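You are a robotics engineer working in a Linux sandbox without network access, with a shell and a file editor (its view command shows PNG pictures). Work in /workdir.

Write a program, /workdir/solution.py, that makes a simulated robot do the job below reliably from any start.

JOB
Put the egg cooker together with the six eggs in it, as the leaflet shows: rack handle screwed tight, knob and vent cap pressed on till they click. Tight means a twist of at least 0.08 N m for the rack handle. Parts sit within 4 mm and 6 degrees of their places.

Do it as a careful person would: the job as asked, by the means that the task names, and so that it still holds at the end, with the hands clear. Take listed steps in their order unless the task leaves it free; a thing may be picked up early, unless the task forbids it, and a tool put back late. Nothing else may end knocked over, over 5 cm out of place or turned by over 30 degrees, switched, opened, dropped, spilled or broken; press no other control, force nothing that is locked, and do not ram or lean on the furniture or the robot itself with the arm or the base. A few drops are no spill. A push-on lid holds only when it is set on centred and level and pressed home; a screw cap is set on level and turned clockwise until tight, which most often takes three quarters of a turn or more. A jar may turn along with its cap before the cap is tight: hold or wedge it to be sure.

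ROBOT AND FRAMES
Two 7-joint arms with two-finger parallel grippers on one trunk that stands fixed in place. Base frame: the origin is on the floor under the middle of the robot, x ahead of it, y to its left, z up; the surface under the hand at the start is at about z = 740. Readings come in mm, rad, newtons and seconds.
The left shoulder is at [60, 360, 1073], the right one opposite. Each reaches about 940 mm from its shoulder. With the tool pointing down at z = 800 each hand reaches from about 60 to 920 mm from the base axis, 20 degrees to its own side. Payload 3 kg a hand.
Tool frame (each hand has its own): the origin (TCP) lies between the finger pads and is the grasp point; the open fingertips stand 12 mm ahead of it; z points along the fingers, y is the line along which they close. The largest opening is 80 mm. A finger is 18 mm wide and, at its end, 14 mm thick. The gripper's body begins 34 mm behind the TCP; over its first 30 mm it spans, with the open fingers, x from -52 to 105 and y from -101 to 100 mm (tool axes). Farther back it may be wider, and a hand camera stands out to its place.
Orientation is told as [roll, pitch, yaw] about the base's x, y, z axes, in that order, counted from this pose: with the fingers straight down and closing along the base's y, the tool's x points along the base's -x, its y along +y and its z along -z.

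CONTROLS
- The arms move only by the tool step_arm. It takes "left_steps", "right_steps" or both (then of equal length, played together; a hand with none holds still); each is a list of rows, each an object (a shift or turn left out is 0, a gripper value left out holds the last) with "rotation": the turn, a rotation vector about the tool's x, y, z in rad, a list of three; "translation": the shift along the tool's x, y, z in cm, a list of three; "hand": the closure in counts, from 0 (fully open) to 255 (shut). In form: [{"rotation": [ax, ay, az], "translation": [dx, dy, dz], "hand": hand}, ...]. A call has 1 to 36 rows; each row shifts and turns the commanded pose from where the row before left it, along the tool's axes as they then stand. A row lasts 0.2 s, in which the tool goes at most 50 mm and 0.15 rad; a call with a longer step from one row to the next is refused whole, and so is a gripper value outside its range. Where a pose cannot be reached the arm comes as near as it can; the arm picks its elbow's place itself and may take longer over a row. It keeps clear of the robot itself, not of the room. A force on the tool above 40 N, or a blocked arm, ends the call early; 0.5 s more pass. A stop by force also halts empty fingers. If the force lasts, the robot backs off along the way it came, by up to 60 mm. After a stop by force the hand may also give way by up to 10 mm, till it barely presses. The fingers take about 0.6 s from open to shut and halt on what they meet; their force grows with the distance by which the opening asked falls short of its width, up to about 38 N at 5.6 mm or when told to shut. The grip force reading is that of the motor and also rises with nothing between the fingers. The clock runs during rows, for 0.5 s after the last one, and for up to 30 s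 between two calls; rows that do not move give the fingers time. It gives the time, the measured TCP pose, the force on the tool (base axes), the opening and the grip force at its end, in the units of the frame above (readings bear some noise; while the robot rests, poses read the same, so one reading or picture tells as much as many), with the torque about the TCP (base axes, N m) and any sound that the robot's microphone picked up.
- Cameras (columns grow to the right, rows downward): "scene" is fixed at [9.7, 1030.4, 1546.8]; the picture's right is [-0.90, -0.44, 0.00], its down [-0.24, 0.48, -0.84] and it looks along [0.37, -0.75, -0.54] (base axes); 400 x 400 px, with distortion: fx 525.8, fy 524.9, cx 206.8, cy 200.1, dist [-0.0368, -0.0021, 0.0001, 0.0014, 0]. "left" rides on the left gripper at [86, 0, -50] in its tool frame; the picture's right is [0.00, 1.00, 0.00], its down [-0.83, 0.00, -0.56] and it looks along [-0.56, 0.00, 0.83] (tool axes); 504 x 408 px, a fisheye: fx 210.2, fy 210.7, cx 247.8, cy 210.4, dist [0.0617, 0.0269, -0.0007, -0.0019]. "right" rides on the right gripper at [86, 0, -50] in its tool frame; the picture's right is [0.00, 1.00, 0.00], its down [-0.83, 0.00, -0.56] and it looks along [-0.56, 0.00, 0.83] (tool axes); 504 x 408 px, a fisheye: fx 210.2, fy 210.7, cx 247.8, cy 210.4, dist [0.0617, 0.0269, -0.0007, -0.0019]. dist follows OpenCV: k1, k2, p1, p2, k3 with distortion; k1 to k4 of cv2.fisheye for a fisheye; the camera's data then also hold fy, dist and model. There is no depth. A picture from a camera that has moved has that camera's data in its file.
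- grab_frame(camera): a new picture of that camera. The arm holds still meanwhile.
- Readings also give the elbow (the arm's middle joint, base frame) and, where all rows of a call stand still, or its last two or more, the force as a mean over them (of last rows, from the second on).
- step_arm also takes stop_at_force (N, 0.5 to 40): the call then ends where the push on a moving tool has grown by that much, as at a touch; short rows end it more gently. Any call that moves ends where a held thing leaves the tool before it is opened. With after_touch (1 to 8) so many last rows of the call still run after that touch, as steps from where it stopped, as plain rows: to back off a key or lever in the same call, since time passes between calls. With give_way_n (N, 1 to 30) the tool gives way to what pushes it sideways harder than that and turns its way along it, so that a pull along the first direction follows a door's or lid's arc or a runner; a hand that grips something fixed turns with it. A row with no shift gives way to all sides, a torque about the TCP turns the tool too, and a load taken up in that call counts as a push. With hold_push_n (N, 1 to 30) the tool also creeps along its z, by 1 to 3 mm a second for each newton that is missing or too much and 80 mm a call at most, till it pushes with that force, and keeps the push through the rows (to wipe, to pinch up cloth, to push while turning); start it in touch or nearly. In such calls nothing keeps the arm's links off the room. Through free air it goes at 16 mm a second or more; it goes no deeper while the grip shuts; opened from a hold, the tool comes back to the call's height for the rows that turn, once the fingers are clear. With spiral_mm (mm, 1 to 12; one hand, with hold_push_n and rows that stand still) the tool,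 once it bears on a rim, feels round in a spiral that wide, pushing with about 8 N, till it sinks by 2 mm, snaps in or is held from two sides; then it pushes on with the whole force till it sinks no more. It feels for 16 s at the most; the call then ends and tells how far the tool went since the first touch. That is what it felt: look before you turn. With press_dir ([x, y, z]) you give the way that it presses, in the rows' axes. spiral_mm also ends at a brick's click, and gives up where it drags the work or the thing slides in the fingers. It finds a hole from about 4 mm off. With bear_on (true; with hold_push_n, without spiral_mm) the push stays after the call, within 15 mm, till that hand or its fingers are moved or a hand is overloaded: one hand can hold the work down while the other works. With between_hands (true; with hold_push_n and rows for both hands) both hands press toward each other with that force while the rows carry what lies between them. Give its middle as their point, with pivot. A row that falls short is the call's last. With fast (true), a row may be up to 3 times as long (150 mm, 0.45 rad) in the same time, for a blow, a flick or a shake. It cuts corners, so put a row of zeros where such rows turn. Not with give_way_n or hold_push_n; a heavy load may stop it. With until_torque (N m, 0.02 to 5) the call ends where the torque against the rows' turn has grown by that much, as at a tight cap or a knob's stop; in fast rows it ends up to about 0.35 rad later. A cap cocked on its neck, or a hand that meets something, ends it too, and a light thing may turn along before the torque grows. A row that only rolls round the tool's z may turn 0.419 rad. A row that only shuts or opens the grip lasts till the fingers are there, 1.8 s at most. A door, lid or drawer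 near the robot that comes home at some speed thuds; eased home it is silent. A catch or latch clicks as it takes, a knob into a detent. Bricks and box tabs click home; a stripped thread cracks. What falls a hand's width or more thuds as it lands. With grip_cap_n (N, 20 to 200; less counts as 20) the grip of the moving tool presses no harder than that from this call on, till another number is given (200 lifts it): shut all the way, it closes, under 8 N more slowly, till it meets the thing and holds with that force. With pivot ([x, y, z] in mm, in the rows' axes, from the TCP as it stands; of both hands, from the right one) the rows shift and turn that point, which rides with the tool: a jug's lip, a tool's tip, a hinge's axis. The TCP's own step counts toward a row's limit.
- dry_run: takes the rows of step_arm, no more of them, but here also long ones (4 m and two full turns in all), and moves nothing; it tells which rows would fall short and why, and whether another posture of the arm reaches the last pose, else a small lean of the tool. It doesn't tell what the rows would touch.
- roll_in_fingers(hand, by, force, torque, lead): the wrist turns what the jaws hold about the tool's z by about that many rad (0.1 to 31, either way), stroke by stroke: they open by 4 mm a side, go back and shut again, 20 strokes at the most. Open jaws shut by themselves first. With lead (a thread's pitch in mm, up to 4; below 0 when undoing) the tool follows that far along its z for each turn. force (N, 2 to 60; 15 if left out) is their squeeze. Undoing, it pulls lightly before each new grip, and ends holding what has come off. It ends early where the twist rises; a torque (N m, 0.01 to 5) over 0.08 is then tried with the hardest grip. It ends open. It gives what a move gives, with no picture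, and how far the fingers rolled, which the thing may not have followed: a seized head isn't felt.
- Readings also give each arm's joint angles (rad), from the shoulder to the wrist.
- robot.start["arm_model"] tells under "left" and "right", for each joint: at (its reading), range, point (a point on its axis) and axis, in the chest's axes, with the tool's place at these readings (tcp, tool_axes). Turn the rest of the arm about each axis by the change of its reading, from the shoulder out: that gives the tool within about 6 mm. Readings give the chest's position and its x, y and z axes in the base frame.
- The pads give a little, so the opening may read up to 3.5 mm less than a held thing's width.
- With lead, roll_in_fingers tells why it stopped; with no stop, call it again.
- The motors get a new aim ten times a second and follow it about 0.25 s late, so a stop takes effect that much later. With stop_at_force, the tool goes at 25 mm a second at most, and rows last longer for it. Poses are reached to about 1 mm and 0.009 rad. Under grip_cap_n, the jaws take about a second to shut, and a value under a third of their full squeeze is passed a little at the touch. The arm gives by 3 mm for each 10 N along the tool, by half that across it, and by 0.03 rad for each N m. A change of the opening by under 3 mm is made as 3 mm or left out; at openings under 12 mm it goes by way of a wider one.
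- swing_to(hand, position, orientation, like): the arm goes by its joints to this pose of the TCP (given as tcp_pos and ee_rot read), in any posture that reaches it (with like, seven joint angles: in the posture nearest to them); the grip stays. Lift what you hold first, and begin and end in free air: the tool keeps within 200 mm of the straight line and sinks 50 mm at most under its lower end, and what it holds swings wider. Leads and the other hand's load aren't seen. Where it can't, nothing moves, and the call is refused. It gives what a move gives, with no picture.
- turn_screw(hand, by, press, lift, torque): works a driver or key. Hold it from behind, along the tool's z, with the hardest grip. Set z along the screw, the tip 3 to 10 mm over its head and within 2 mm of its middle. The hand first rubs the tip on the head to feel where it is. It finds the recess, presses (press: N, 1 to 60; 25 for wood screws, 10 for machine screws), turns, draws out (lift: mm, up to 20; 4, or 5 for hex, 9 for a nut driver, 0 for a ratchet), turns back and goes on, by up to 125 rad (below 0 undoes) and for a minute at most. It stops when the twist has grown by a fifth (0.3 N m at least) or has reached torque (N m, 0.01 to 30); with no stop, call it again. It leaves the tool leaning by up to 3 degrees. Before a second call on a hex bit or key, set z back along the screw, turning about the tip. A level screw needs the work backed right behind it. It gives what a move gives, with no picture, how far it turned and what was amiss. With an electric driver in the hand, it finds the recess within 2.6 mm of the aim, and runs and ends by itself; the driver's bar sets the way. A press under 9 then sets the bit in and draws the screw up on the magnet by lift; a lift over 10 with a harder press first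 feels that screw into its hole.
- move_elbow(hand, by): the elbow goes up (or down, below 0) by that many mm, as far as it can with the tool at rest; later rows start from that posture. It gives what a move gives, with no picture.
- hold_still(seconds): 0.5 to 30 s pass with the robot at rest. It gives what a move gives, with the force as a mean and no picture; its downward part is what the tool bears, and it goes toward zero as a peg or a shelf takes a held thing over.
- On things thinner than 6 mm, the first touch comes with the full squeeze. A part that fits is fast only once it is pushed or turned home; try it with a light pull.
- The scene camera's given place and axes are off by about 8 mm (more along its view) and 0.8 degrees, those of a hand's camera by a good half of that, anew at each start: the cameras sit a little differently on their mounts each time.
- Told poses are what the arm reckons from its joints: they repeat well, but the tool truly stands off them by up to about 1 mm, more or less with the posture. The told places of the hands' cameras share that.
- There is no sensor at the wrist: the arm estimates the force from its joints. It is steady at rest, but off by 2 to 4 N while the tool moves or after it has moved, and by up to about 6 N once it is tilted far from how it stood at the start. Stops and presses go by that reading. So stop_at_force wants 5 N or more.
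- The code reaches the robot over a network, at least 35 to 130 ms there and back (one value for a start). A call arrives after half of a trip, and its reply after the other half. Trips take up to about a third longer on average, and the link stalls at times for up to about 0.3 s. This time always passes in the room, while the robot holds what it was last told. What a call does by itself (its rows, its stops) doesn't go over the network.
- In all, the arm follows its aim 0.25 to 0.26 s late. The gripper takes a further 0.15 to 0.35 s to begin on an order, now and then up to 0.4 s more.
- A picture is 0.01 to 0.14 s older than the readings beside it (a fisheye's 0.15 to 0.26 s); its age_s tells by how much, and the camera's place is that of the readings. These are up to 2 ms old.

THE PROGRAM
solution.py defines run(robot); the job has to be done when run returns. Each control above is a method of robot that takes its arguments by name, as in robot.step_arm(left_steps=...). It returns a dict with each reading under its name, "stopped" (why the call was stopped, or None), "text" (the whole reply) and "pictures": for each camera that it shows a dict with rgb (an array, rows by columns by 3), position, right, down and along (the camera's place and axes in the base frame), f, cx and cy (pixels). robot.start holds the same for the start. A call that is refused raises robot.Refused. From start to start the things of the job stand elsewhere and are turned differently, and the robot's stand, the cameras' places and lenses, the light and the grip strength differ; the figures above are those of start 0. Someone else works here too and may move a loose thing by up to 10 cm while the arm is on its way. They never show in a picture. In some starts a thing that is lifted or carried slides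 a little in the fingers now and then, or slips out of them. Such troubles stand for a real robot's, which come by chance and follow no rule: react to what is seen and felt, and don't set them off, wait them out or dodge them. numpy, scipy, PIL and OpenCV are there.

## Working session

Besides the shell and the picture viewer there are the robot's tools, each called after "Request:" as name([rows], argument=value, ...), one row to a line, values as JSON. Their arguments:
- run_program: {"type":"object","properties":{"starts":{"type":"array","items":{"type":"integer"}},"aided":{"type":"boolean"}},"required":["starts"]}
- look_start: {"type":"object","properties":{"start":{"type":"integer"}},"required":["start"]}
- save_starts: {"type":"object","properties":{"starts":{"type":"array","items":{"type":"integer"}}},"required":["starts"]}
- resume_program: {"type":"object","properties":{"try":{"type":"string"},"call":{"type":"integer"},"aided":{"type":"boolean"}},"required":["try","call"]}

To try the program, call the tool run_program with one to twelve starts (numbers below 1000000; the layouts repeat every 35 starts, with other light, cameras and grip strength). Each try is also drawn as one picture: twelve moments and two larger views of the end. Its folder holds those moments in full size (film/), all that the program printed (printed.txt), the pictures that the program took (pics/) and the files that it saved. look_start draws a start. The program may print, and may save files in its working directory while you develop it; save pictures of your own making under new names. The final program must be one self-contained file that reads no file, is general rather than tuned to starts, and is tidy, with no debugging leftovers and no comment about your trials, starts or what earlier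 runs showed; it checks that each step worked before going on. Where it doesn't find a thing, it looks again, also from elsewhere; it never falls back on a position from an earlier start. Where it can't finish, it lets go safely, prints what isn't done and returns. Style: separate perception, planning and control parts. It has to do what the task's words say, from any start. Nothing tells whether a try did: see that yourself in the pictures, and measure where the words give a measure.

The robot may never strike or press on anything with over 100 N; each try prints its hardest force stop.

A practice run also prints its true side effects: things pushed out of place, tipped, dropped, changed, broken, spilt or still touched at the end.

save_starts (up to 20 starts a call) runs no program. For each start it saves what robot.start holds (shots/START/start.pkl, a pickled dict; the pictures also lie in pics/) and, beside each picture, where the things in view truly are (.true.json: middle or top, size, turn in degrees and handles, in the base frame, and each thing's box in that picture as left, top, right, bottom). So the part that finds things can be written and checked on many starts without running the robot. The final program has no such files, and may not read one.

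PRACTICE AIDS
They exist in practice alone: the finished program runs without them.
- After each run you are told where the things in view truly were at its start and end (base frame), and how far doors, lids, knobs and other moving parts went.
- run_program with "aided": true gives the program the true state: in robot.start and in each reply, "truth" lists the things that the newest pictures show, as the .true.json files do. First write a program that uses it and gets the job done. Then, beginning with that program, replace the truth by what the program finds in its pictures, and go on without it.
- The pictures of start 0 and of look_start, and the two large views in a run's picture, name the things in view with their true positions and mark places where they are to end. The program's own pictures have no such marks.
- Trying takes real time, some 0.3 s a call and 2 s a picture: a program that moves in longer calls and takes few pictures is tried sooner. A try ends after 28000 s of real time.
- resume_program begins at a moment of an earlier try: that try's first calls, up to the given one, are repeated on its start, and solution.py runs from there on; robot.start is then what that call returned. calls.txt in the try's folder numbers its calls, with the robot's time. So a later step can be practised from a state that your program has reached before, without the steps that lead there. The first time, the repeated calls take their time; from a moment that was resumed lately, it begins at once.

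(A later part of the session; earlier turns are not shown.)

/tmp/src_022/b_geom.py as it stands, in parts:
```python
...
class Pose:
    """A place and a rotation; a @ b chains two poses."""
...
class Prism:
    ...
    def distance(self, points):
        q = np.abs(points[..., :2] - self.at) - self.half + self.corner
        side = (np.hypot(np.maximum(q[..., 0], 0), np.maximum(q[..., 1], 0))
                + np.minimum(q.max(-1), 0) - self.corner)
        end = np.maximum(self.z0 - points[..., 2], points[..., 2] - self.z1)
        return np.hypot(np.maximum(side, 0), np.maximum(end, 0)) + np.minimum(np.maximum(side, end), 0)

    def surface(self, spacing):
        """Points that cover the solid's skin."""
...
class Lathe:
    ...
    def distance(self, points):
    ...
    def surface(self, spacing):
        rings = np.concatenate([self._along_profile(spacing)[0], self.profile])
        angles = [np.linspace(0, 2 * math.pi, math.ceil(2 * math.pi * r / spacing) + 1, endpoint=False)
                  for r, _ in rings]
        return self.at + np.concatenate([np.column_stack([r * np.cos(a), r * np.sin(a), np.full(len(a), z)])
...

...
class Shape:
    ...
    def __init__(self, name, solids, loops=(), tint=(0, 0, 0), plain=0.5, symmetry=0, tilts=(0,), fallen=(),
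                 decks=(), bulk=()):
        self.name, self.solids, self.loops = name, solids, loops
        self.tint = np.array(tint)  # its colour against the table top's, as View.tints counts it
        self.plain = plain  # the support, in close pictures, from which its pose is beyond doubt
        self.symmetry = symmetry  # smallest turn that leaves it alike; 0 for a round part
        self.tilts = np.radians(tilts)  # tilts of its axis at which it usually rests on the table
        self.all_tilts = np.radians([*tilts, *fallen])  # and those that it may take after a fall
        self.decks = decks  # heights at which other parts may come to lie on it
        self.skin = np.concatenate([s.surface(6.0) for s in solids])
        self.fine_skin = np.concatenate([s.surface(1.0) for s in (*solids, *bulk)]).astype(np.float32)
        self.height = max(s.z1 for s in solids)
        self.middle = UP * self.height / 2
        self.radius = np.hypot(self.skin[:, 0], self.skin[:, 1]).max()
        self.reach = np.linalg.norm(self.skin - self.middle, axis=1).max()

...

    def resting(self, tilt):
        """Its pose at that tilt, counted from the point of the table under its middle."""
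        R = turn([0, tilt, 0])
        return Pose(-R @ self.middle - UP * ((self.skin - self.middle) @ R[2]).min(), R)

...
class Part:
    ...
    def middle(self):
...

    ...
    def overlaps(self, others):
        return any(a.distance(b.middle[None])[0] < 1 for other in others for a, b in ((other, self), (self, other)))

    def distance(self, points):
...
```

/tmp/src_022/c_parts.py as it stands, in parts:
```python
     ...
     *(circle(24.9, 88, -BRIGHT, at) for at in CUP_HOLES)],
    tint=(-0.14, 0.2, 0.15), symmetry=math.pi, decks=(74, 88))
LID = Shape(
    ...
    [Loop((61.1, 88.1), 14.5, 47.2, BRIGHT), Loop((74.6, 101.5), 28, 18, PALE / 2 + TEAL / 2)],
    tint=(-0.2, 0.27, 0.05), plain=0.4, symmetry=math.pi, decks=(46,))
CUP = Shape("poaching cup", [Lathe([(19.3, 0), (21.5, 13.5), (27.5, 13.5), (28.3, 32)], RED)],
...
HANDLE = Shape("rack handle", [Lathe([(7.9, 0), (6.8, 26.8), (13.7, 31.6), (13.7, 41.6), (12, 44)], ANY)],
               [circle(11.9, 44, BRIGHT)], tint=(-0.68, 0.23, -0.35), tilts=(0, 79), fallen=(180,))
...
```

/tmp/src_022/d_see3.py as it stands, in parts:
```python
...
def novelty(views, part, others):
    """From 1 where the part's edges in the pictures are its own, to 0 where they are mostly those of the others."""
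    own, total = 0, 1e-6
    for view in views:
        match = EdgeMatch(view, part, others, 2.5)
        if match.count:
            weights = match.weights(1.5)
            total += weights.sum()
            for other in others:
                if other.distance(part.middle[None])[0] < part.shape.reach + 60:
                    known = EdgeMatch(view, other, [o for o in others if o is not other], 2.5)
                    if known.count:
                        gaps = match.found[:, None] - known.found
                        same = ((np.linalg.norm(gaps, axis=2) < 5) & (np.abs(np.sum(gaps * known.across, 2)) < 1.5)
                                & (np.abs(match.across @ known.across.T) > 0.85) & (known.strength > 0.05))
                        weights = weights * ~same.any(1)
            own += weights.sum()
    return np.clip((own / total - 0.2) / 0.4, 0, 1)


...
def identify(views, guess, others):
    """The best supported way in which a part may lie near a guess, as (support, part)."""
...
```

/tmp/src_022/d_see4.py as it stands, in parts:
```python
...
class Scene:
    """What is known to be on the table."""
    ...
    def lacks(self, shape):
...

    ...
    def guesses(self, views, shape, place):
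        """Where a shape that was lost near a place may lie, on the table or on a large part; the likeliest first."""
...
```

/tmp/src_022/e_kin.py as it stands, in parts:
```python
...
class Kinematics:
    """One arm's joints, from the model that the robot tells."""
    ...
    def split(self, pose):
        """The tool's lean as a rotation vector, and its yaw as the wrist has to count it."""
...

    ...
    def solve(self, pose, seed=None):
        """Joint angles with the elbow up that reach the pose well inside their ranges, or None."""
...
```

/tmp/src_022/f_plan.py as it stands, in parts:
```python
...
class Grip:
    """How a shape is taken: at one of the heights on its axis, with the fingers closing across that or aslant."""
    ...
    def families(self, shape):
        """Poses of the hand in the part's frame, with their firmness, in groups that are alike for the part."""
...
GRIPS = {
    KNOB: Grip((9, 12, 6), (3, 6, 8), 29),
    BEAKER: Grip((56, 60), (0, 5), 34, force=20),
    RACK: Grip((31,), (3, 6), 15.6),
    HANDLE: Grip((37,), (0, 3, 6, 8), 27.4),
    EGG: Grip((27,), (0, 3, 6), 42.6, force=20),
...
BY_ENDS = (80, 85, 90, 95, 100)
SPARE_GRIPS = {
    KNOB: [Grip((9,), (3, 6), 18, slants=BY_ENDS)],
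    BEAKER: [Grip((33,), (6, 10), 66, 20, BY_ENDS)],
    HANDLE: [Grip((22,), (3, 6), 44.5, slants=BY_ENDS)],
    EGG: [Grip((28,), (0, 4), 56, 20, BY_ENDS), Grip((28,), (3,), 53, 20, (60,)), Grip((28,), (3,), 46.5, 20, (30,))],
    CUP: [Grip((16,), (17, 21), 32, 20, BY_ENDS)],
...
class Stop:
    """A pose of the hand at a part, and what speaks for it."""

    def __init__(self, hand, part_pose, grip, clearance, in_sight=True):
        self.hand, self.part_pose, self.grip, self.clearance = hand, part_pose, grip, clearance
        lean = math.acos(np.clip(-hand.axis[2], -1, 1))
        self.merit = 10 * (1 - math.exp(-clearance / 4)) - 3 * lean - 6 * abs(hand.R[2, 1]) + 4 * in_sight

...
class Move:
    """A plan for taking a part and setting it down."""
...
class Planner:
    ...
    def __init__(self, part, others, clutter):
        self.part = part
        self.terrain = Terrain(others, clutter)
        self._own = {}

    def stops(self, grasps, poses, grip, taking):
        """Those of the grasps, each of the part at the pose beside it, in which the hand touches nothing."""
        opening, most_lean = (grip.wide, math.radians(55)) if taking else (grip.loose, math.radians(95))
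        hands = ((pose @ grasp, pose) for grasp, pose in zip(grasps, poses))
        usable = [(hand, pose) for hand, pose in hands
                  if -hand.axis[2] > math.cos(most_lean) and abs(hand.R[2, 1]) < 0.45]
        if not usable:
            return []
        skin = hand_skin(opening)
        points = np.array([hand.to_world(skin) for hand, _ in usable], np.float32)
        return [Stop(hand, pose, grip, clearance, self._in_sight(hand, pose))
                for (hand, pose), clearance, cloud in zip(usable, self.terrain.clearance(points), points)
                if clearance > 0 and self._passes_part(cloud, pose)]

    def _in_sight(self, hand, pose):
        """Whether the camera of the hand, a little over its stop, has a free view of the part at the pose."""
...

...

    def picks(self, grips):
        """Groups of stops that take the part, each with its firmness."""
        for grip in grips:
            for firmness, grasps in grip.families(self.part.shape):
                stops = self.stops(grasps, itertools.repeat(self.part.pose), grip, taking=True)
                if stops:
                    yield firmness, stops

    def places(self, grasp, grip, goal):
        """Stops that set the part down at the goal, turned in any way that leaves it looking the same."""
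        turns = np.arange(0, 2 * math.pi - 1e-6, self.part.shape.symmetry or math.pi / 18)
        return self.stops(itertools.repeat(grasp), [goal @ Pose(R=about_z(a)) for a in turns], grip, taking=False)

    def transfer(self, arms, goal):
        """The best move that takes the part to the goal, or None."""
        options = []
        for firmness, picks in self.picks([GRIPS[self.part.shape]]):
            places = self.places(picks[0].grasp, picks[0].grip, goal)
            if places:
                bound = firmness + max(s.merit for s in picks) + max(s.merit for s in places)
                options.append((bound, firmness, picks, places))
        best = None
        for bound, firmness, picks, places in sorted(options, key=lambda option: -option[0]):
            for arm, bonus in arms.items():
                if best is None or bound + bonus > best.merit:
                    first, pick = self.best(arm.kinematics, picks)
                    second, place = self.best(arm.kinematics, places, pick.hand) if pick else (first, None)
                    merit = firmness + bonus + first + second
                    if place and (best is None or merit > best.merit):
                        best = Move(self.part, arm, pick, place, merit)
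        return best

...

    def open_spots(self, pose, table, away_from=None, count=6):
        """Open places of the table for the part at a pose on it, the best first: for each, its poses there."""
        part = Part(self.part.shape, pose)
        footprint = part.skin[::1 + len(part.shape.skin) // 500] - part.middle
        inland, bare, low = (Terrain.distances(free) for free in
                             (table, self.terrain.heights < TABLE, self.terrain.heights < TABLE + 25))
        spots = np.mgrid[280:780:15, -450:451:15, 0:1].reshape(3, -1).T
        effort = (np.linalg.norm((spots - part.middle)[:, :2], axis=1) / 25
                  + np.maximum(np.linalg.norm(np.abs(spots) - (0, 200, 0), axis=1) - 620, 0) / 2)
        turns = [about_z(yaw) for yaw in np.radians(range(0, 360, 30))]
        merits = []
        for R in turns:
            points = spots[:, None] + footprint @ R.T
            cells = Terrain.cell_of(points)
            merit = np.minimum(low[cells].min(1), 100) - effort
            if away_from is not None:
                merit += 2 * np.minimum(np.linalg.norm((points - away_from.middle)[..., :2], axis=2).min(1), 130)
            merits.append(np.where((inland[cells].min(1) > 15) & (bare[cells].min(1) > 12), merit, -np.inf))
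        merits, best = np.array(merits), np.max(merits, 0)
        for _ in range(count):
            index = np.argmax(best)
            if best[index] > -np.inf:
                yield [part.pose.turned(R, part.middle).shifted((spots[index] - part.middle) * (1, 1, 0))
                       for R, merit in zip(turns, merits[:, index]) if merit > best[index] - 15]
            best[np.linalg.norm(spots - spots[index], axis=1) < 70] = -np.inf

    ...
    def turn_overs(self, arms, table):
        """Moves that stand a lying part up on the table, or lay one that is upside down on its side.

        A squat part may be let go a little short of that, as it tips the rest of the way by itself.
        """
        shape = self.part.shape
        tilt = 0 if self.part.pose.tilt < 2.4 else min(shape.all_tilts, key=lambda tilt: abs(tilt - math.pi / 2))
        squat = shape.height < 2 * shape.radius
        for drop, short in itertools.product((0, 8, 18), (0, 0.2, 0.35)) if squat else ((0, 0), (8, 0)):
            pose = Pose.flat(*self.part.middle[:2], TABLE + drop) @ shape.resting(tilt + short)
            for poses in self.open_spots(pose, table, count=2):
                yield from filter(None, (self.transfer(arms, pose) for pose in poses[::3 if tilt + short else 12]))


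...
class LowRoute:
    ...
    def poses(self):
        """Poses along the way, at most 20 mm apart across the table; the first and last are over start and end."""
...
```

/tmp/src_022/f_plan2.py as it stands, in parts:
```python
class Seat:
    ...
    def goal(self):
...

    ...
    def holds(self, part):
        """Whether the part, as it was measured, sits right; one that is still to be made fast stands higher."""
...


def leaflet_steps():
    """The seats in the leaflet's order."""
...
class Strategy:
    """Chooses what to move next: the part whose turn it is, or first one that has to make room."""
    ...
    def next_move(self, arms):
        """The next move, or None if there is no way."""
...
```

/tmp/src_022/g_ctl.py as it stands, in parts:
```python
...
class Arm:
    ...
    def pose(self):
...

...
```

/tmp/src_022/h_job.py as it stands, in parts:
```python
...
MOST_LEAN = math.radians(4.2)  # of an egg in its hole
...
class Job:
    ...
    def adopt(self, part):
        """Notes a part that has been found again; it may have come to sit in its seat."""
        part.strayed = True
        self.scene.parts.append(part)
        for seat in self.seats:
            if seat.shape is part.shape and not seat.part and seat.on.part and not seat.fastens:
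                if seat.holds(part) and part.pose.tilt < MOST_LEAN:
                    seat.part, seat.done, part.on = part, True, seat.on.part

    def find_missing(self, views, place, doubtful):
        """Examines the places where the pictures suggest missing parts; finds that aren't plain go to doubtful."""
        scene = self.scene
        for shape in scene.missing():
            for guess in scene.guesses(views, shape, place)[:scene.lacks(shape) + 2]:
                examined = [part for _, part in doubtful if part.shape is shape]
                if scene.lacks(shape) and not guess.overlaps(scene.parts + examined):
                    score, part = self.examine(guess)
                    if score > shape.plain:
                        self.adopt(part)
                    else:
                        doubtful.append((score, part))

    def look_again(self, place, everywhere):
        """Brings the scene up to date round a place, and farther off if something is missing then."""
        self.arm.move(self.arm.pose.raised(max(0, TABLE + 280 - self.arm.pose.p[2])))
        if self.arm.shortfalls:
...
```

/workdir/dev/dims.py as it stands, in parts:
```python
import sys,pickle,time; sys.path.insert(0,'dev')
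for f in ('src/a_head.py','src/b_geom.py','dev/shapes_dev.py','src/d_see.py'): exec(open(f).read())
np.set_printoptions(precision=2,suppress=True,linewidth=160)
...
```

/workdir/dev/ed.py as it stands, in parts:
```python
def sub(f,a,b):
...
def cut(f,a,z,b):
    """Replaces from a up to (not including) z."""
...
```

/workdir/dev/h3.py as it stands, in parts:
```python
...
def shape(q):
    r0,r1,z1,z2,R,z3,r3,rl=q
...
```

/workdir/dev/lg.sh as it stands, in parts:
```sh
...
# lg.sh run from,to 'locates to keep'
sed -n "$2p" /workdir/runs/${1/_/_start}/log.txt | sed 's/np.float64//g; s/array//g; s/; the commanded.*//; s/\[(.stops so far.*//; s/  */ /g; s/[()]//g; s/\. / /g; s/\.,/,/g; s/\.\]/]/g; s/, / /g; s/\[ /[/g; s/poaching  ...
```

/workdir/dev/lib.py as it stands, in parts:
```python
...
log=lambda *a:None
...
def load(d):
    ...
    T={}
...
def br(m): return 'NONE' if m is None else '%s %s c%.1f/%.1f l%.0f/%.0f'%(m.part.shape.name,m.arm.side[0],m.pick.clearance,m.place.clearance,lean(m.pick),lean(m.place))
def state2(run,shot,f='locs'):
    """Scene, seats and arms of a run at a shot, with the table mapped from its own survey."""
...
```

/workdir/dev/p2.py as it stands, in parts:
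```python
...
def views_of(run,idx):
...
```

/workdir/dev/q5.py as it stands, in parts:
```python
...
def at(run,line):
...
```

Request:
resume_program(try="021_start77", call=123, aided=true)

```text
start 77: the program ran to its end; ended at 400 s after 40 calls; force stops 0; side effects: ec grip is still touched; picture: runs/023_start77/film.png
truly, at the start (base frame, mm): egg cooker base middle [547.0, 41.0, 768.0], turned -90.0 degrees; egg rack middle [500.0, 272.0, 765.0], turned 89.0 degrees; fresh egg middle [508.0, -185.0, 772.0], turned -98.0 degrees; fresh egg middle [580.0, -195.0, 772.0], turned -98.0 degrees; fresh egg middle [499.0, -247.0, 772.0], turned -98.0 degrees; fresh egg middle [571.0, -257.0, 772.0], turned -98.0 degrees; fresh egg middle [491.0, -308.0, 772.0], turned -98.0 degrees; fresh egg middle [562.0, -318.0, 772.0], turned -98.0 degrees; upper tier middle [722.0, 301.0, 799.0], turned -91.0 degrees; poaching cup middle [821.0, -45.0, 756.0], turned -40.0 degrees; poaching cup middle [796.0, 111.0, 756.0], turned 1.0 degrees; poaching cup middle [716.0, 60.0, 756.0], turned -10.0 degrees; poaching cup middle [723.0, -19.0, 756.0], turned -176.0 degrees; cooker lid middle [743.0, -276.0, 778.0], turned 6.0 degrees; water beaker middle [640.0, -115.0, 773.0], turned -74.0 degrees; rack handle middle [430.0, -108.0, 752.0], turned -76.0 degrees
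truly, at the end (base frame, mm): egg cooker base middle [546.0, 41.0, 768.0], turned -90.0 degrees; egg rack middle [579.0, 41.0, 805.0], turned 92.0 degrees; fresh egg middle [508.0, -185.0, 772.0], turned -98.0 degrees; fresh egg middle [580.0, -195.0, 772.0], turned -98.0 degrees; fresh egg middle [499.0, -247.0, 772.0], turned -98.0 degrees; fresh egg middle [571.0, -257.0, 772.0], turned -98.0 degrees; fresh egg middle [491.0, -308.0, 772.0], turned -98.0 degrees; fresh egg middle [562.0, -318.0, 772.0], turned -98.0 degrees; upper tier middle [722.0, 301.0, 799.0], turned -91.0 degrees; poaching cup middle [821.0, -45.0, 756.0], turned -40.0 degrees; poaching cup middle [566.0, -121.0, 756.0], turned 92.0 degrees; poaching cup middle [716.0, 60.0, 756.0], turned -10.0 degrees; poaching cup middle [723.0, -19.0, 756.0], turned -176.0 degrees; cooker lid middle [743.0, -276.0, 778.0], turned 6.0 degrees; water beaker middle [464.0, -1.0, 787.0], turned -65.0 degrees; rack handle middle [579.0, 41.0, 843.0], turned -45.0 degrees
grip 26.8 [-0.13, -0.03, 0.1]
0.01 yaw -1.476 Mz 0.1
0.02 yaw -1.489 Mz 0.12
0.03 yaw -1.503 Mz 0.11
0.02 yaw -1.494 Mz 0.05
0.01 yaw -1.487 Mz 0.04
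-0.0 yaw -1.473 Mz -0.01
-0.01 yaw -1.466 Mz -0.02
-0.02 yaw -1.461 Mz -0.09
-0.03 yaw -1.452 Mz -0.12
-0.04 yaw -1.438 Mz -0.15
-0.05 yaw -1.43 Mz -0.14
-0.06 yaw -1.415 Mz -0.17
-0.07 yaw -1.412 Mz -0.17
-0.08 yaw -1.398 Mz -0.16
-0.09 yaw -1.392 Mz -0.11
-0.14 yaw -1.335 Mz -0.15
-0.19 yaw -1.288 Mz -0.14
-0.24 yaw -1.236 Mz -0.09
-0.29 yaw -1.188 Mz 0.0
```

```bash
cd /workdir; cat src/e_kin.py; grep -n -B4 -A1 "fell short" runs/022_start71/log.txt | cut -c1-260 | head -24
```

```text
# =============================================================================
# Planning
# =============================================================================

FINGERS_DOWN = np.diag([-1.0, 1.0, -1.0])
WRIST = 207.0  # how far the wrist's middle lies behind the tool's centre


def hand_turn(yaw, pitch=0.0):
    """Tool axes for fingers that point down, lean by pitch about their closing line, and are turned by yaw."""
    return about_z(yaw) @ turn([0, pitch, 0]) @ FINGERS_DOWN


class Kinematics:
    """One arm's joints, from the model that the robot tells."""

    def __init__(self, side, start):
        model = start["arm_model"][side]
        chest = Pose(start["chest position"], np.array(start["chest axes"]).T)
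        self.sign = 1 if side == "left" else -1
        self.zero = np.array(model["at"])
        self.low, self.high = np.array(model["range"]).T
        self.points = chest.to_world(model["point"])
        self.axes = unit(np.array(model["axis"]) @ chest.R.T)
        self.tool = chest @ Pose(model["tcp"], np.array(model["tool_axes"]).T)
        self.shoulder = self.points[0]

    def forward(self, joints):
        """The tool's pose and each joint's point and axis."""
        chain, points, axes = Pose(), [], []
        for point, axis, angle in zip(self.points, self.axes, joints - self.zero):
            points.append(chain.to_world(point))
            axes.append(chain.R @ axis)
            rotation = turn(axis * angle)
            chain = chain @ Pose(point - rotation @ point, rotation)
        return chain @ self.tool, np.array(points), np.array(axes)

    def bearing(self, point):
        return math.atan2(point[1] - self.shoulder[1], point[0] - self.shoulder[0])

    def middle_yaw(self, point):
        """The tool's yaw at the point with the wrist in the middle of its range."""
        return self.bearing(point) - self.sign * math.pi / 4

    def split(self, pose):
        """The tool's lean as a rotation vector, and its yaw as the wrist has to count it."""
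        lean, middle = swing_between(-UP, pose.axis), self.middle_yaw(pose.p)
        return turn_vector(lean), middle + wrap(Pose(R=lean.T @ pose.R @ FINGERS_DOWN).yaw - middle)

    def _change(self, start, end):
        """Lean and yaw at the start and their changes up to the end; a small turn is made the short way round."""
        (lean0, yaw0), (lean1, yaw1) = self.split(start), self.split(end)
        small = start.angle_to(end) < 0.5 and np.linalg.norm(end.p - start.p) < 80
        return lean0, yaw0, lean1 - lean0, wrap(yaw1 - yaw0) if small else yaw1 - yaw0

    def between(self, start, end, shares, arc=False):
        """Poses on the way from start to end, straight or in an arc round the shoulder, as the wrist can turn."""
        lean, yaw, leaning, turning = self._change(start, end)
        places = [start.p + s * (end.p - start.p) for s in shares]
        if arc:
            sweep = self.bearing(end.p) - self.bearing(start.p)
            first, last = start.p - self.shoulder, about_z(-sweep) @ (end.p - self.shoulder)
            places = [self.shoulder + about_z(s * sweep) @ (first + s * (last - first)) for s in shares]
        return [Pose(place, turn(lean + s * leaning) @ hand_turn(yaw + s * turning)) for place, s in zip(places, shares)]

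    def steps_between(self, start, end, stride, arc=False):
        """How many steps the way takes, each at most stride mm long and turning the tool by at most 0.135 rad."""
        _, _, leaning, turning = self._change(start, end)
        way = [pose.p for pose in self.between(start, end, np.linspace(0, 1, 9), arc)]
        length = 8 * np.linalg.norm(np.diff(way, axis=0), axis=1).max()
        return math.ceil(max(length / stride, math.hypot(np.linalg.norm(leaning), turning) / 0.135, 1))

    def reach(self, pose):
        """Joint angles for a pose that the arm can come to from fingers down by leaning the hand, or None."""
        lean, yaw = self.split(pose)
        if abs(yaw - self.middle_yaw(pose.p)) > 2.75:
            return None
        count = 1 + int(np.linalg.norm(lean) / 0.45) if np.linalg.norm(lean) > 0.9 else 1
        joints = None
        for step in self.between(Pose(pose.p, hand_turn(yaw)), pose, np.arange(1, count + 1) / count):
            before, joints = joints, self.solve(step, joints)
            if joints is None or before is not None and np.abs(joints - before).max() > 0.8:
                return None
        return joints

    def solve(self, pose, seed=None):
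        """Joint angles with the elbow up that reach the pose well inside their ranges, or None."""
        wrist = pose.p - WRIST * pose.axis
        if np.linalg.norm(wrist - self.shoulder) > 810 or np.linalg.norm(wrist - self.shoulder * (1, -1, 1)) < 300:
            return None
        if seed is None:
            bearing = self.bearing(wrist)
            seed = [-self.sign * bearing, 0.3, 0, 2.0, 0, 0.85, self.sign * (self.split(pose)[1] - bearing)]
        joints = np.array(seed, float)
        for _ in range(30):
            tool, points, axes = self.forward(joints)
            error = np.concatenate([(pose.p - tool.p) / 300, cv2.Rodrigues(pose.R @ tool.R.T)[0].ravel(),
                                    [-0.3 * joints[2]]])
            if np.linalg.norm(error[:6]) < 2e-3 and abs(joints[2]) < 0.05:
                inside = np.minimum(joints - self.low, self.high - joints)
                return joints if inside.min() > 0.1 and inside[6] > 0.25 and joints[3] > 0.56 else None
            slopes = np.vstack([np.cross(axes, tool.p - points).T / 300, axes.T, 0.3 * np.eye(7)[2]])
            step = np.linalg.solve(slopes.T @ slopes + 1e-3 * np.eye(7), slopes.T @ error)
            joints += step * min(1, 0.5 / np.abs(step).max())
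        return None

    def balls(self, joints):
        """Centres and radii of balls that enclose the wrist and the forearm."""
        tool, points, axes = self.forward(joints)
        elbow, wrist = points[3], points[4]
        centres = [tool.p - 150 * tool.axis, tool.p - WRIST * tool.axis, tool.p - 250 * tool.axis,
                   wrist - 45 * axes[5], wrist + 45 * axes[5]]
        centres += [wrist + s * (elbow - wrist) for s in (0.2, 0.4, 0.6, 0.8, 1.0)]
        return np.array(centres), np.array([58, 58, 55, 68, 68, 85, 80, 80, 80, 85])
655-#420 step r 20  t1079.6 [402.3, -520.8, 1078.6] [0.3, -0.1, 0.2] F [0.2, 1.2, 0.0] w 29.7 g 0.1  
656-#421 step r 2  t1080.6 [400.5, -520.2, 1080.4] [-0.2, -0.2, 0.3] F [-0.3, 0.3, 0.3] w 29.7 g 0.1  
657-#422 swin r 0 {'position': [400.0, -520.0, 1080.0], 'orientation': [0, 0, 0], 'like': [-0.4395212476555976, -0.543039497505351, 4.484021271636345e-08, 2.580988928630649, -0.00011568568109565915, 1.1035721367266282, -0.4396858327208927]} t1085.7 [400.3, -51
658-#423 step l 15  t1088.4 [337.2, 240.6, 880.7] [-2.0, -17.9, -53.7] F [-0.5, 1.6, 1.9] w 34.2 g 0.0  [('left hand out of reach, approached as far as the arm can', 'row 9 (row 9: joint 4 at its end (1 is at the shoulder); short by 38.0 mm and 0.122 rad)')]
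659:> TROUBLE the left arm fell short
660-#424 step l 8  t1089.2 [337.9, 240.6, 890.3] [-2.0, -17.9, -53.7] F [0.5, 2.1, -0.2] w 34.2 g 0.1  [('left hand out of reach, approached as far as the arm can', 'row 1 (row 1: joint 4 at its end (1 is at the shoulder); short by 10.0 mm and 0.0 rad)')]
--
666->   locate lid 0.44 [ 1.8 -3.2  0. ] [-0.   0.  -0.1]
667->   locate vent cap 0.92 [-0.   0.4  0. ] [ 0.  0. -0.]
668-> plan vent cap seat left 16.0 [(18.0, array([316., 219., 760.]), 20, -60), (6.0, array([432.,  91., 965.]), 20, -60)]
669-#430 step l 21  t1102.4 [320.4, 222.6, 945.6] [-5.0, -16.1, -46.8] F [-1.2, 2.3, 0.2] w 34.2 g 0.0  [('left hand out of reach, approached as far as the arm can', 'row 11 (row 11: joint 2, 4 at its end (1 is at the shoulder); short by 4.0 mm and 0.105 rad)'
670:> TROUBLE the left arm fell short
671-#431 step l 5  t1103.9 [320.3, 222.1, 1020.8] [-5.1, -16.1, -46.7] F [-0.4, 1.0, 1.5] w 34.2 g 0.1  
--
677->   locate lid 0.35 [-0.2  0.6  0. ] [ 0.  0. -0.]
678->   locate vent cap 0.93 [ 0.4 -0.1  0. ] [0. 0. 0.]
679-> plan vent cap SHIFT left 12.7 [(18.0, array([317., 218., 757.]), 20, -60), (18.0, array([369., 316., 757.]), 20, -60)]
680-#437 step l 22  t1120.1 [318.9, 218.8, 957.3] [-3.7, -18.0, -54.0] F [-0.7, 2.6, 1.5] w 34.2 g 0.1  [('left hand out of reach, approached as far as the arm can', 'row 12 (row 12: joint 4 at its end (1 is at the shoulder); short by 2.0 mm and 0.105 rad)')]
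681:> TROUBLE the left arm fell short
682-#438 step l 5  t1121.7 [317.9, 218.7, 1019.8] [-3.9, -18.0, -53.8] F [0.3, 2.3, 0.1] w 34.2 g 0.1  
```

```bash
cd /workdir; cat dev/lib.py | head -120; cat dev/q5.py
```

```text
import glob,pickle,sys,time,os
for f in sorted(glob.glob('/workdir/src/[a-h]*_*.py')): exec(compile(open(f).read(),f,'exec'))
np.set_printoptions(precision=2,suppress=True,linewidth=170)
log=lambda *a:None
SURV={int(d.split('start')[1]):d for d in glob.glob('/workdir/runs/009_*')+glob.glob('/workdir/runs/010_*')}
SURV.update({int(d.split('start')[1]):d for d in glob.glob('/workdir/runs/013_*')+glob.glob('/workdir/runs/014_*') if int(d.split('start')[1]) not in SURV})
def load(d):
    sh=pickle.load(open(d+'/shots.pkl','rb')); M={'left':Mount(),'right':Mount()}
    V=[View(p,Pose(p['tcp'],Rotation.from_euler('xyz',p['ee']).as_matrix()@FINGERS_DOWN),p['width'],M[p['cam']]) for p in sh]
    T={}
    for p in sh:
        for t in p.get('truth') or []: T[(t['name'],tuple(t['centre']))]=t
    return V,M,list(T.values()),sh
def sheet(ims,cols,out='/workdir/v/a.png'):
    ims=[np.clip(i,0,255).astype(np.uint8) for i in ims]
    ims=[np.dstack([i]*3) if i.ndim==2 else i for i in ims]
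    while len(ims)%cols: ims.append(ims[0]*0)
    cv2.imwrite(out,np.vstack([np.hstack(ims[i:i+cols]) for i in range(0,len(ims),cols)])[...,::-1])
def resting(shape,tilt):
    R=turn([0,tilt,0]); pts=(shape.skin-shape.middle)@R.T
    return Pose(-R@shape.middle-UP*pts[:,2].min(),R)
def true_parts(T):
    P=[]
    for t in T:
        n=t['name']; x,y,z=t['centre']; yaw=np.radians(t['yaw']+90)
        S={'egg cooker base':BASE,'egg rack':RACK,'upper tier':TIER,'cooker lid':LID,'poaching cup':CUP,'water beaker':BEAKER,'fresh egg':EGG,'rack handle':HANDLE}.get(n)
        if S is None or t['tilt']>5: continue
        p=Pose.flat(x,y,t['foot_top_z'][0],yaw)
        if S is BASE: p=p@Pose([32.5,0,0])
        P.append(Part(S,p))
    return P
SH={s.name:s for s in (BASE,RACK,TIER,LID,CUP,KNOB,CAP,BEAKER,EGG,HANDLE,LEAFLET)}
def calibrated(s):
    V,M,T,sh=load(SURV[s]); V=V[:10]; ps,ms,vs=pickle.load(open('/workdir/dev/cal.pkl','rb'))[s]
    for c in M: M[c].error=ms[c].copy()
    for v,e in zip(V,vs): v.error=e.copy()
    learn_table_tint(V[:5]); learn_table_tint(V[5:])
    return V,M,T,sh,[Part(SH[n],Pose(p,R)) for n,p,R in ps]
class A: 
    def __init__(s,side,st): s.side=side; s.kinematics=Kinematics(side,st)
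def world(s):
    V,M,T,sh,P=calibrated(s); st=pickle.load(open(f'/workdir/shots/{s}/start.pkl','rb')); arms={A('left',st):0,A('right',st):0}
    f='/workdir/dev/clut%d.pkl'%s
    if not os.path.exists(f):
        cells=np.dstack(np.mgrid[0:800:2,0:1000:2])*1.5+Terrain.CORNER; pickle.dump(map_table(V,P,cells),open(f,'wb'))
    bare,cl=(np.kron(m,np.ones((2,2),bool)) for m in pickle.load(open(f,'rb')))
    by=lambda S:[p for p in P if p.shape is S]; B=by(BASE)[0].pose
    steps=[(by(KNOB)[0],[*SHAFT,29]),(by(BEAKER)[0],[*WELL,14]),(by(RACK)[0],[0,0,40]),(by(HANDLE)[0],[0,0,90])]
    steps+=[(e,[*h,45.5]) for e,h in zip(by(EGG),EGG_HOLES)]+[(by(TIER)[0],[0,0,47.6])]+[(c,[*h,122.6]) for c,h in zip(by(CUP),CUP_HOLES)]+[(by(LID)[0],[0,0,135.6]),(by(CAP)[0],[0,0,206])]
    return P,bare,cl,arms,[(p,B@Pose(g)) for p,g in steps]
lean=lambda st:np.degrees(np.arccos(-st.hand.axis[2]))
def brief(r): return 'NONE' if r is None else '%s c%.0f/%.0f l%.0f/%.0f'%(r[1].side[0],r[2].clearance,r[3].clearance,lean(r[2]),lean(r[3]))
def locs(d,f='locs'):
    """Recorded locate calls of a run: (views, part, others, record, shot)."""
    V,M,T,sh=load(d); out=[]
    for L in (L for L in pickle.load(open(d+'/'+f+'.pkl','rb')) if L['views']):
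        vs=[]
        for i,e,t in L['views']:
            v=V[i]; v.mount=Mount(); v.mount.error=e; v.mount.table_tint=t; v.clear=v._clear_pixels(); vs.append(v)
        P=[Part(SH[n],Pose(p,R)) for n,p,R in L['parts']]; p=P[L['i']]
        out.append((vs,p,[q for q in P if q is not p],L,sh[L['views'][-1][0]]))
    return out
def draw(v,parts,others=(),half=70,k=3,centre=None,gain=True):
    c=v.project(parts[0].middle if centre is None else centre); M=np.float32([[k,0,k*(half-c[0])],[0,k,k*(half-c[1])]])
    im=cv2.warpAffine(v.image,M,(2*half*k,2*half*k),flags=cv2.INTER_CUBIC)
    if gain: im=255*(im.clip(0)/max(np.percentile(im,97),40))**0.8
    im=np.ascontiguousarray(im.clip(0,255).astype(np.uint8))
    for p in parts:
        m=EdgeMatch(v,p,others,2)
        if m.count:
            for q,w,s in zip(m.pixels,m.weights(1.5),m.share): cv2.circle(im,tuple(np.round((q-c+half)*k).astype(int)),1,(0,255,0) if w>0.4*s else (255,0,0),-1)
    return im
def recal(d):
    """New mounts for an old run."""
    f=d+'/mounts.pkl'
    if not os.path.exists(f):
        V,M,T,sh=load(d); V=V[:10]; s=int(d.split('start')[1]); ps,ms,vs=pickle.load(open('/workdir/dev/cal.pkl','rb'))[s]
        for c in M: M[c].error=ms[c].copy()
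        sc=Scene(); sc.parts=[Part(SH[n],Pose(p,R)) for n,p,R in ps]; sc.refine(V); sc.refine(V); pickle.dump({c:m.error for c,m in M.items()},open(f,'wb'))
    return pickle.load(open(f,'rb'))
def relocs(d):
    m=recal(d); out=locs(d); sh=pickle.load(open(d+'/shots.pkl','rb'))
    for vs,p,o,L,_ in out:
        for v,(i,e,t) in zip(vs,L['views']): v.mount.error=m[sh[i]['cam']].copy(); v.old=e
    return out
def state(run,shot):
    """The scene as the program believed it at the first locate at or after a shot."""
    d='/workdir/runs/'+run.replace('_','_start'); s=int(run.split('_')[1])%35
    L=next(L for L in pickle.load(open(d+'/locs.pkl','rb')) if L['views'] and L['views'][-1][0]>=shot)
    P,bare,cl,arms,steps=world(s); sc=Scene(); sc.parts=[Part(SH[n],Pose(p,R)) for n,p,R in L['parts']]; sc.table=bare; sc.clutter=cl
    seats=leaflet_steps(); seats[0].part=sc.of(BASE)[0]
    for x in seats[1:]:
        for p in sc.of(x.shape):
            if x.on.part and np.linalg.norm(p.pose.p-x.goal.p)<7 and not p.on: x.part=p; p.on=x.on.part; break
    return sc,seats,arms
def br(m): return 'NONE' if m is None else '%s %s c%.1f/%.1f l%.0f/%.0f'%(m.part.shape.name,m.arm.side[0],m.pick.clearance,m.place.clearance,lean(m.pick),lean(m.place))
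def state2(run,shot,f='locs'):
    """Scene, seats and arms of a run at a shot, with the table mapped from its own survey."""
    d='/workdir/runs/'+run.replace('_','_start'); Ls=[L for L in pickle.load(open(d+'/locs.pkl','rb')) if L['views']]
    mk=lambda L:[Part(SH[n],Pose(p,R)) for n,p,R in L['parts']]
    V,M,T,sh=load(d)
    for L in Ls[::-1]:
        for i,e,t in L['views']: M[sh[i]['cam']].error=e; M[sh[i]['cam']].table_tint=t
    n0=Ls[0]['views'][0][0]; V=V[:n0]
    for v in V: v.clear=v._clear_pixels()
    cells=np.dstack(np.mgrid[0:800:2,0:1000:2])*1.5+Terrain.CORNER
    sc=Scene(); sc.table,sc.clutter=(np.kron(m,np.ones((2,2),bool)) for m in map_table(V,mk(Ls[0]),cells)); sc.V=V; sc.first=mk(Ls[0])
    sc.parts=mk(next(L for L in (Ls if f=='locs' else pickle.load(open(d+'/exam.pkl','rb'))) if L['views'][-1][0]>=shot))
    if f!='locs':
        L=next(L for L in pickle.load(open(d+'/exam.pkl','rb')) if L['views'][-1][0]>=shot); vs=[x for x in locs(d,'exam') if x[3]['views'][-1][0]>=shot][0][0]
        sc.parts[0]=identify(vs,sc.parts[0],sc.parts[1:])[1]
    seats=leaflet_steps(); seats[0].part=sc.of(BASE)[0]
    for x in seats[1:]:
        for p in sc.of(x.shape):
            if x.on.part and np.linalg.norm(p.pose.p-x.goal.p)<7 and not p.on: x.part=p; p.on=x.on.part; break
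    st=pickle.load(open('/workdir/shots/%d/start.pkl'%(int(run.split('_')[1])%35),'rb'))
    return sc,seats,{A('left',st):0,A('right',st):0}
def plan_map(sc,k=1):
    T=Terrain(sc.parts); h=((T.heights-TABLE).clip(0,150)*1.2+70)*(T.heights>TABLE)
    im=np.dstack([h+60*sc.table*(h==0),h+40*sc.table*(h==0),h]); im[sc.clutter]=im[sc.clutter]*0.5+(0,0,140)
exec(open('/workdir/dev/lib.py').read())
def sim(sc,seats,arms,n=5):
    st=Strategy(sc,seats); o=[]
    for k in range(n):
        t=time.time(); m=st.next_move(arms); t=time.time()-t
        if m is None: o.append('STUCK %.0fs'%t); break
        q=Part(m.part.shape,m.place.part_pose)
        o.append('%s s%d %s t%.0f->%s t%.0f %.0fs;'%(br(m),m.pick.grip.slants[0],m.part.middle.round(),np.degrees(m.part.pose.tilt),'SEAT' if m.seat else q.middle.round(),np.degrees(q.pose.tilt),t))
        if m.seat: m.part.pose=m.seat.goal; m.seat.part=m.part; m.part.on=m.seat.on.part
        else: m.part.pose=q.shape.settled(q.pose)
        if all(x.part for x in seats[:11]): break
    return '\n   '.join(o)
def at(run,line):
    L=open('/workdir/runs/'+run.replace('_','_start')+'/log.txt').read().split('\n')[:line]
    return int([l for l in L if ' shot ' in l][-1].split()[2])
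if __name__=='__main__':
  for a in sys.argv[1:]:
    run,line=a.split(':')[:2]; sc,seats,arms=state2(run,at(run,int(line)),'exam')
    print(a,[(p.shape.name,p.middle.round(),round(np.degrees(p.pose.tilt))) for p in sc.parts[:1]],'missing',[s.name for s in sc.missing()],'seated',sum(x.part is not None for x in seats)); print('  ',sim(sc,seats,arms),flush=True)
```

```bash
cd /workdir; cat > /tmp/k.py <<'EOF'
exec(open('/workdir/dev/lib.py').read())
st=pickle.load(open('/workdir/shots/1/start.pkl','rb')); K=Kinematics('left',st)
print(K.low,K.high,K.shoulder)
for p,e in [([337.2, 240.6, 880.7],[-2.0, -17.9, -53.7]),([320.4, 222.6, 945.6],[-5.0, -16.1, -46.8]),([316,219,760],[-2,-20,-60]),([316,219,830],[-2,-20,-60]),([316,219,880],[-2,-20,-60]),([316,219,960],[-2,-20,-60])]:
    P=Pose(p,Rotation.from_euler('xyz',e,degrees=True).as_matrix()@FINGERS_DOWN); w=P.p-WRIST*P.axis-K.shoulder
    print(w.round(),np.linalg.norm(w).round(),np.linalg.norm(w[:2]).round(),K.solve(P))
import re
out=[]
for f in glob.glob('/workdir/runs/02[012]_*/log.txt'):
    for l in open(f):
        m=re.match(r'#\d+ step (\w) .* t[\d.]+ (\[.*?\]) (\[.*?\])',l)
        if m:
            P=Pose(eval(m[2]),Rotation.from_euler('xyz',eval(m[3]),degrees=True).as_matrix()@FINGERS_DOWN); s=K.shoulder*(1,1 if m[1]=='l' else -1,1); w=P.p-WRIST*P.axis-s
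            out.append((np.linalg.norm(w[:2]).round(),np.linalg.norm(w).round(),'out of reach' in l,f[14:25],P.p[2]))
out.sort(); print(len(out)); print([o for o in out if o[0]<300][:60]); print([o for o in out if o[2]])
EOF
OMP_NUM_THREADS=1 python3 /tmp/k.py 2>&1 | sed 's/np.float64//g' | cut -c1-2500
```

```text
[-2.86 -1.73 -2.86  0.1  -2.86 -0.58 -3.65] [2.86 1.73 2.86 3.04 2.86 3.12 2.08] [  60.   360.2 1072.9]
[245. -64.   5.] 254.0 254.0 None
[234. -84.  71.] 259.0 249.0 None
[ 227.  -76. -119.] 267.0 239.0 [ 0.58  0.27 -0.    2.76  2.35  0.26 -2.81]
[227. -76. -49.] 244.0 239.0 [ 0.68 -0.06 -0.    2.93  1.86  0.16 -2.22]
[227. -76.   1.] 239.0 239.0 None
[227. -76.  81.] 253.0 239.0 None
10811
[((246.0), (259.0), True, '022_start71', (957.3)), ((246.0), (284.0), False, '022_start71', (1019.8)), ((249.0), (259.0), True, '022_start71', (945.6)), ((249.0), (289.0), False, '022_start71', (1020.8)), ((254.0), (254.0), True, '022_start71', (880.7)), ((254.0), (255.0), True, '022_start71', (890.3))]
[((246.0), (259.0), True, '022_start71', (957.3)), ((249.0), (259.0), True, '022_start71', (945.6)), ((254.0), (254.0), True, '022_start71', (880.7)), ((254.0), (255.0), True, '022_start71', (890.3)), ((766.0), (783.0), True, '022_start54', (840.6)), ((800.0), (808.0), True, '020_start43', (991.6)), ((802.0), (803.0), True, '021_start79', (842.9)), ((802.0), (806.0), True, '020_start43', (805.5)), ((803.0), (806.0), True, '020_start43', (814.4))]
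```

```bash
cd /workdir; cat > /tmp/e.py <<'EOF'
exec(open('/workdir/dev/ed.py').read())
sub('e_kin.py','''        if np.linalg.norm(wrist - self.shoulder) > 810 or np.linalg.norm(wrist - self.shoulder * (1, -1, 1)) < 300:
            return None
''','''        own, other = wrist - self.shoulder, wrist - self.shoulder * (1, -1, 1)
        if np.linalg.norm(own) > 810 or np.linalg.norm(own[:2]) < 290 or np.linalg.norm(other) < 300:
            return None
''')
sub('b_geom.py','''                 decks=(), bulk=()):''','''                 decks=(), bulk=(), hollow=False):''')
sub('b_geom.py','''        self.skin = np.concatenate([s.surface(6.0) for s in solids])''','''        self.hollow = hollow  # it fits over the parts that are in the cooker
        self.skin = np.concatenate([s.surface(6.0) for s in solids])''')
sub('b_geom.py','''    def resting(self, tilt):''','''    def barred_by(self, parts):
        """Those of the parts in whose place it can't be."""
        return [part for part in parts if not (self.hollow and part.on)]

    def resting(self, tilt):''')
sub('b_geom.py','''        return any(a.distance(b.middle[None])[0] < 1 for other in others for a, b in ((other, self), (self, other)))''',
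'''        return any(a.distance(b.middle[None])[0] < 1
                   for other in self.shape.barred_by(others) for a, b in ((other, self), (self, other)))''')
sub('c_parts.py','''symmetry=math.pi, decks=(74, 88))''','''symmetry=math.pi, decks=(74, 88), hollow=True)''')
sub('c_parts.py','''symmetry=math.pi, decks=(46,))''','''symmetry=math.pi, decks=(46,), hollow=True)''')
sub('d_see3.py','''        for other in others:
            peaks[peaks]''','''        for other in shape.barred_by(others):
            peaks[peaks]''')
sub('h_job.py','''                if seat.holds(part) and part.pose.tilt < MOST_LEAN:''','''                if seat.holds(part) and part.pose.tilt < min(MOST_LEAN, 2.5 / part.shape.radius):''')
sub('h_job.py','''                        doubtful.append((score, part))

''','''                        doubtful.append((score, part))
            if shape.decks and scene.lacks(shape):
                return  # the hand mustn't go low while a large part is unaccounted for

''')
sub('f_plan.py','''    HANDLE: [Grip((22,), (3, 6), 44.5, slants=BY_ENDS)],''','''    HANDLE: [Grip((22,), (3, 6), 44.5, slants=BY_ENDS), Grip((12,), (0, 4), 15)],''')
EOF
python3 /tmp/e.py; grep -n "EXAMINED\|guesses" runs/022_start56/log.txt | cut -c1-230 | head -8; grep -n "EXAMINED" runs/022_start74/log.txt | cut -c1-200 | head -3;  cat dev/p2.py
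```

```text
385:> guesses upper tier []
386:> guesses poaching cup []
387:> guesses vent cap []
416:> guesses upper tier [(0.2, array([ 847., -119.,  805.]), 3), (0.15, array([858.,  72., 809.]), 2), (0.09, array([ 523., -221.,  853.]), 3)]
427:> EXAMINED upper tier 0.13 [ 847. -119.  805.] [ 863.5 -119.4  800. ] 29
439:> EXAMINED upper tier 0.13 [858.  72. 809.] [857.5  72.5 806.3] 27
449:> EXAMINED upper tier 0.08 [ 523. -221.  853.] [ 527.2 -234.9  863.5] 24
450:> guesses poaching cup [(0.43, array([566., 129., 762.]), 133)]
162:> EXAMINED rack handle 0.62 [405.  89. 767.] [404.3  89.1 763.6] 180
182:> EXAMINED rack handle 0.65 [404.  89. 767.] [404.2  89.  763.8] 180
203:> EXAMINED rack handle 0.67 [404.  89. 766.] [404.1  89.3 763.8] 180
exec(open('/workdir/dev/lib.py').read())
# p2.py run:shots:shape:px,py:true ...   guesses + identify on recorded pictures
def views_of(run,idx):
    d='/workdir/runs/'+run.replace('_','_start'); V,M,T,sh=load(d); L=pickle.load(open(d+'/locs.pkl','rb'))
    for l in L:
        for i,e,t in l['views']: M[sh[i]['cam']].error=e; M[sh[i]['cam']].table_tint=t
    for i in idx: V[i].clear=V[i]._clear_pixels()
    l=next(l for l in L[::-1] if l['views'] and l['views'][-1][0]<=max(idx))
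    return [V[i] for i in idx],[Part(SH[n],Pose(p,R)) for n,p,R in l['parts']],sh
if __name__=='__main__':
  log=lambda *a:print('   ',*a); ims=[]
  for a in sys.argv[1:]:
    run,idx,name,true=a.split(':'); idx=list(eval(idx+',')); true=np.array(eval(true),float); S=globals()[name]
    vs,P,sh=views_of(run,idx); sc=Scene(); sc.parts=[p for p in P if not(p.shape is S and (COUNTS[S]==1 or np.linalg.norm(p.middle-true)<25))]
    t=time.time(); G=sc.guesses(vs,S,true+(20,20,0)); print(a,'%.0fs'%(time.time()-t))
    for g in G[:2]:
        t=time.time(); s,p=identify(vs,g,sc.parts); print('  id',round(s,2),p.middle.round(),round(np.degrees(p.pose.tilt)),'%.0fs'%(time.time()-t))
        if g is G[0]: ims+=[draw(v,[p],sc.parts,half=50 if S.reach<50 else 100,k=2 if S.reach<50 else 1) for v in vs[:2]]
  sheet(ims,6)
```

```bash
cd /workdir; cat > /tmp/e.py <<'EOF'
exec(open('/workdir/dev/ed.py').read())
sub('b_geom.py','''if not (self.hollow and part.on)]''','''if not (self.hollow and part.on) or part.shape.hollow]''')
sub('b_geom.py','''# it fits over the parts that are in the cooker''','''# it fits over solid parts that sit in the cooker''')
EOF
python3 /tmp/e.py; cat > /tmp/t.py <<'EOF'
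__name__='x'
exec(open('/workdir/dev/p2.py').read())
log=lambda *a:print('   ',*a)
vs,P,sh=views_of('022_56',[57,58]); sc=Scene(); sc.parts=[p for p in P if p.shape is not TIER]
seats=leaflet_steps(); seats[0].part=sc.of(BASE)[0]
for x in seats[1:]:
    for p in sc.of(x.shape):
        if x.on.part and np.linalg.norm(p.pose.p-x.goal.p)<7 and not p.on: x.part=p; p.on=x.on.part; break
t=time.time(); G=sc.guesses(vs,TIER,np.array([438,49,852.])); print(time.time()-t)
for g in G[:2]:
    s,p=identify(vs,g,sc.parts); print(round(s,2),p.middle.round(1),np.degrees(p.pose.tilt),seats[11].holds(p))
EOF
OMP_NUM_THREADS=1 python3 /tmp/t.py
```

```text
    guesses upper tier [(np.float64(1.34), array([439.,  49., 853.]), 3)]
15.515798330307007
0.69 [438.6  48.9 852.9] 3.335181998991653 False
```

```bash
cd /workdir; cat > /tmp/e.py <<'EOF'
exec(open('/workdir/dev/ed.py').read())
sub('f_plan.py','''        self._own = {}
''','''        self._own, self._picks = {}, {}
''')
cut('f_plan.py','    def picks(self, grips):','    def places(self','''    def picks(self, spare):
        """Stops that take the part, in groups that hold it alike; by its usual grip, or also by the spare ones."""
        shape = self.part.shape
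        for grip in [GRIPS[shape], *SPARE_GRIPS.get(shape, ()) * spare]:
            if grip not in self._picks:
                self._picks[grip] = [self.stops(grasps, itertools.repeat(self.part.pose), grip, True, firmness)
                                     for firmness, grasps in grip.families(shape)]
            yield from filter(None, self._picks[grip])

''')
cut('f_plan.py','    def transfer(self, arms, goal):','    def open_spots(','''    def transfer(self, arms, goal, spare=False):
        """The best move that takes the part to the goal, or None."""
        options = []
        for picks in self.picks(spare):
            places = self.places(picks[0].grasp, picks[0].grip, goal)
            if places:
                options.append((max(s.merit for s in picks) + max(s.merit for s in places), picks, places))
        best = None
        for bound, picks, places in sorted(options, key=lambda option: -option[0]):
            for arm, bonus in arms.items():
                if best is None or bound + bonus > best.merit:
                    first, pick = self.best(arm.kinematics, picks)
                    second, place = self.best(arm.kinematics, places, pick.hand) if pick else (first, None)
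                    if place and (best is None or bonus + first + second > best.merit):
                        best = Move(self.part, arm, pick, place, bonus + first + second)
        return best

    def any_picks(self, arms):
        """For each arm that can take the part in some way, the merit of its best way, the arm and the stop."""
        picks = [stop for group in self.picks(spare=True) for stop in group]
        bests = [(*self.best(arm.kinematics, picks), arm) for arm in arms]
        return sorted(((value + arms[arm], arm, stop) for value, stop, arm in bests if stop), key=lambda b: -b[0])

''')
sub('f_plan.py','''    def stops(self, grasps, poses, grip, taking):''','''    def stops(self, grasps, poses, grip, taking, firmness=0):''')
sub('f_plan.py','''Stop(hand, pose, grip, clearance, self._in_sight(hand, pose))''','''Stop(hand, pose, grip, clearance, firmness + 4 * self._in_sight(hand, pose))''')
sub('f_plan.py','''grip, clearance, in_sight=True):''','''grip, clearance, bonus=0):''')
sub('f_plan.py','''6 * abs(hand.R[2, 1]) + 4 * in_sight''','''6 * abs(hand.R[2, 1]) + bonus''')
sub('f_plan.py','''                yield from filter(None, (self.transfer(arms, pose) for pose in poses[::3 if tilt + short else 12]))''',
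'''                moves = (self.transfer(arms, pose, spare=True) for pose in poses[::3 if tilt + short else 12])
                yield from filter(None, moves)''')
sub('f_plan.py','''*SPARE_GRIPS.get(shape, ()) * spare]''','''*(SPARE_GRIPS.get(shape, ()) if spare else ())]''')
EOF
python3 /tmp/e.py; cat >> /tmp/t.py <<'EOF'
exec(open('/workdir/dev/q5.py').read().split("def at(")[0].split('\n',1)[1])
sc2,_,arms=state2('022_56',57); sc.table,sc.clutter=sc2.table,sc2.clutter; sc.parts.append(p)
m=Strategy(sc,seats).next_move(arms); print(br(m),m.seat)
EOF
OMP_NUM_THREADS=1 python3 /tmp/t.py & OMP_NUM_THREADS=1 python3 dev/q5.py 022_74:162; wait
```

```text
022_74:162 [('rack handle', array([404.,  89., 764.]), 180)] missing [] seated 4
   rack handle r c18.0/18.0 l30/30 s0 [404.  89. 764.] t180->[370. 150. 765.] t180 12s;
   STUCK 3s
    guesses upper tier [(np.float64(1.34), array([439.,  49., 853.]), 3)]
15.47153377532959
0.69 [438.6  48.9 852.9] 3.335181998991653 False
upper tier l c18.0/18.0 l3/0 <x.Seat object at 0x7fadf46e7110>
```

```bash
cd /workdir; cat > /tmp/e.py <<'EOF'
exec(open('/workdir/dev/ed.py').read())
sub('f_plan.py','''        A squat part may be let go a little short of that, as it tips the rest of the way by itself.''','''        Unless a tall part is to stand, it may be let go a little short of that and tips the rest of the way.''')
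sub('f_plan.py','''        squat = shape.height < 2 * shape.radius
        for drop, short in itertools.product((0, 8, 18), (0, 0.2, 0.35)) if squat else ((0, 0), (8, 0)):''',
'''        tips = tilt > 0 or shape.height < 2 * shape.radius
        for drop, short in itertools.product((0, 8, 18), (0, 0.2, 0.35)) if tips else ((0, 0), (8, 0)):''')
EOF
python3 /tmp/e.py; OMP_NUM_THREADS=1 python3 dev/q5.py 022_74:162 & grep -n "EXAMINED" runs/022_start55/log.txt | cut -c1-200 | head -3; wait
```

```text
121:> EXAMINED rack 0.52 [581.  28. 815.] [581.5  28.  815.2] 7
184:> EXAMINED rack handle 0.58 [ 493. -106.  749.] [ 492.4 -105.7  752.9] 79
209:> EXAMINED rack handle 0.55 [ 493. -106.  754.] [ 493.2 -105.4  752.6] 79
022_74:162 [('rack handle', array([404.,  89., 764.]), 180)] missing [] seated 4
   rack handle l c18.0/18.0 l40/41 s0 [404.  89. 764.] t180->[400. 165. 757.] t99 10s;
   rack handle r c18.0/18.0 l39/40 s0 [400. 165. 752.] t79->SEAT t0 1s;
   egg r c4.5/6.0 l20/20 s0 [ 399. -353.  773.] t0->SEAT t0 2s;
   egg r c6.0/4.5 l10/10 s0 [ 404. -291.  772.] t0->SEAT t0 1s;
   egg r c9.0/12.0 l0/0 s0 [ 393. -414.  772.] t0->SEAT t0 1s;
```

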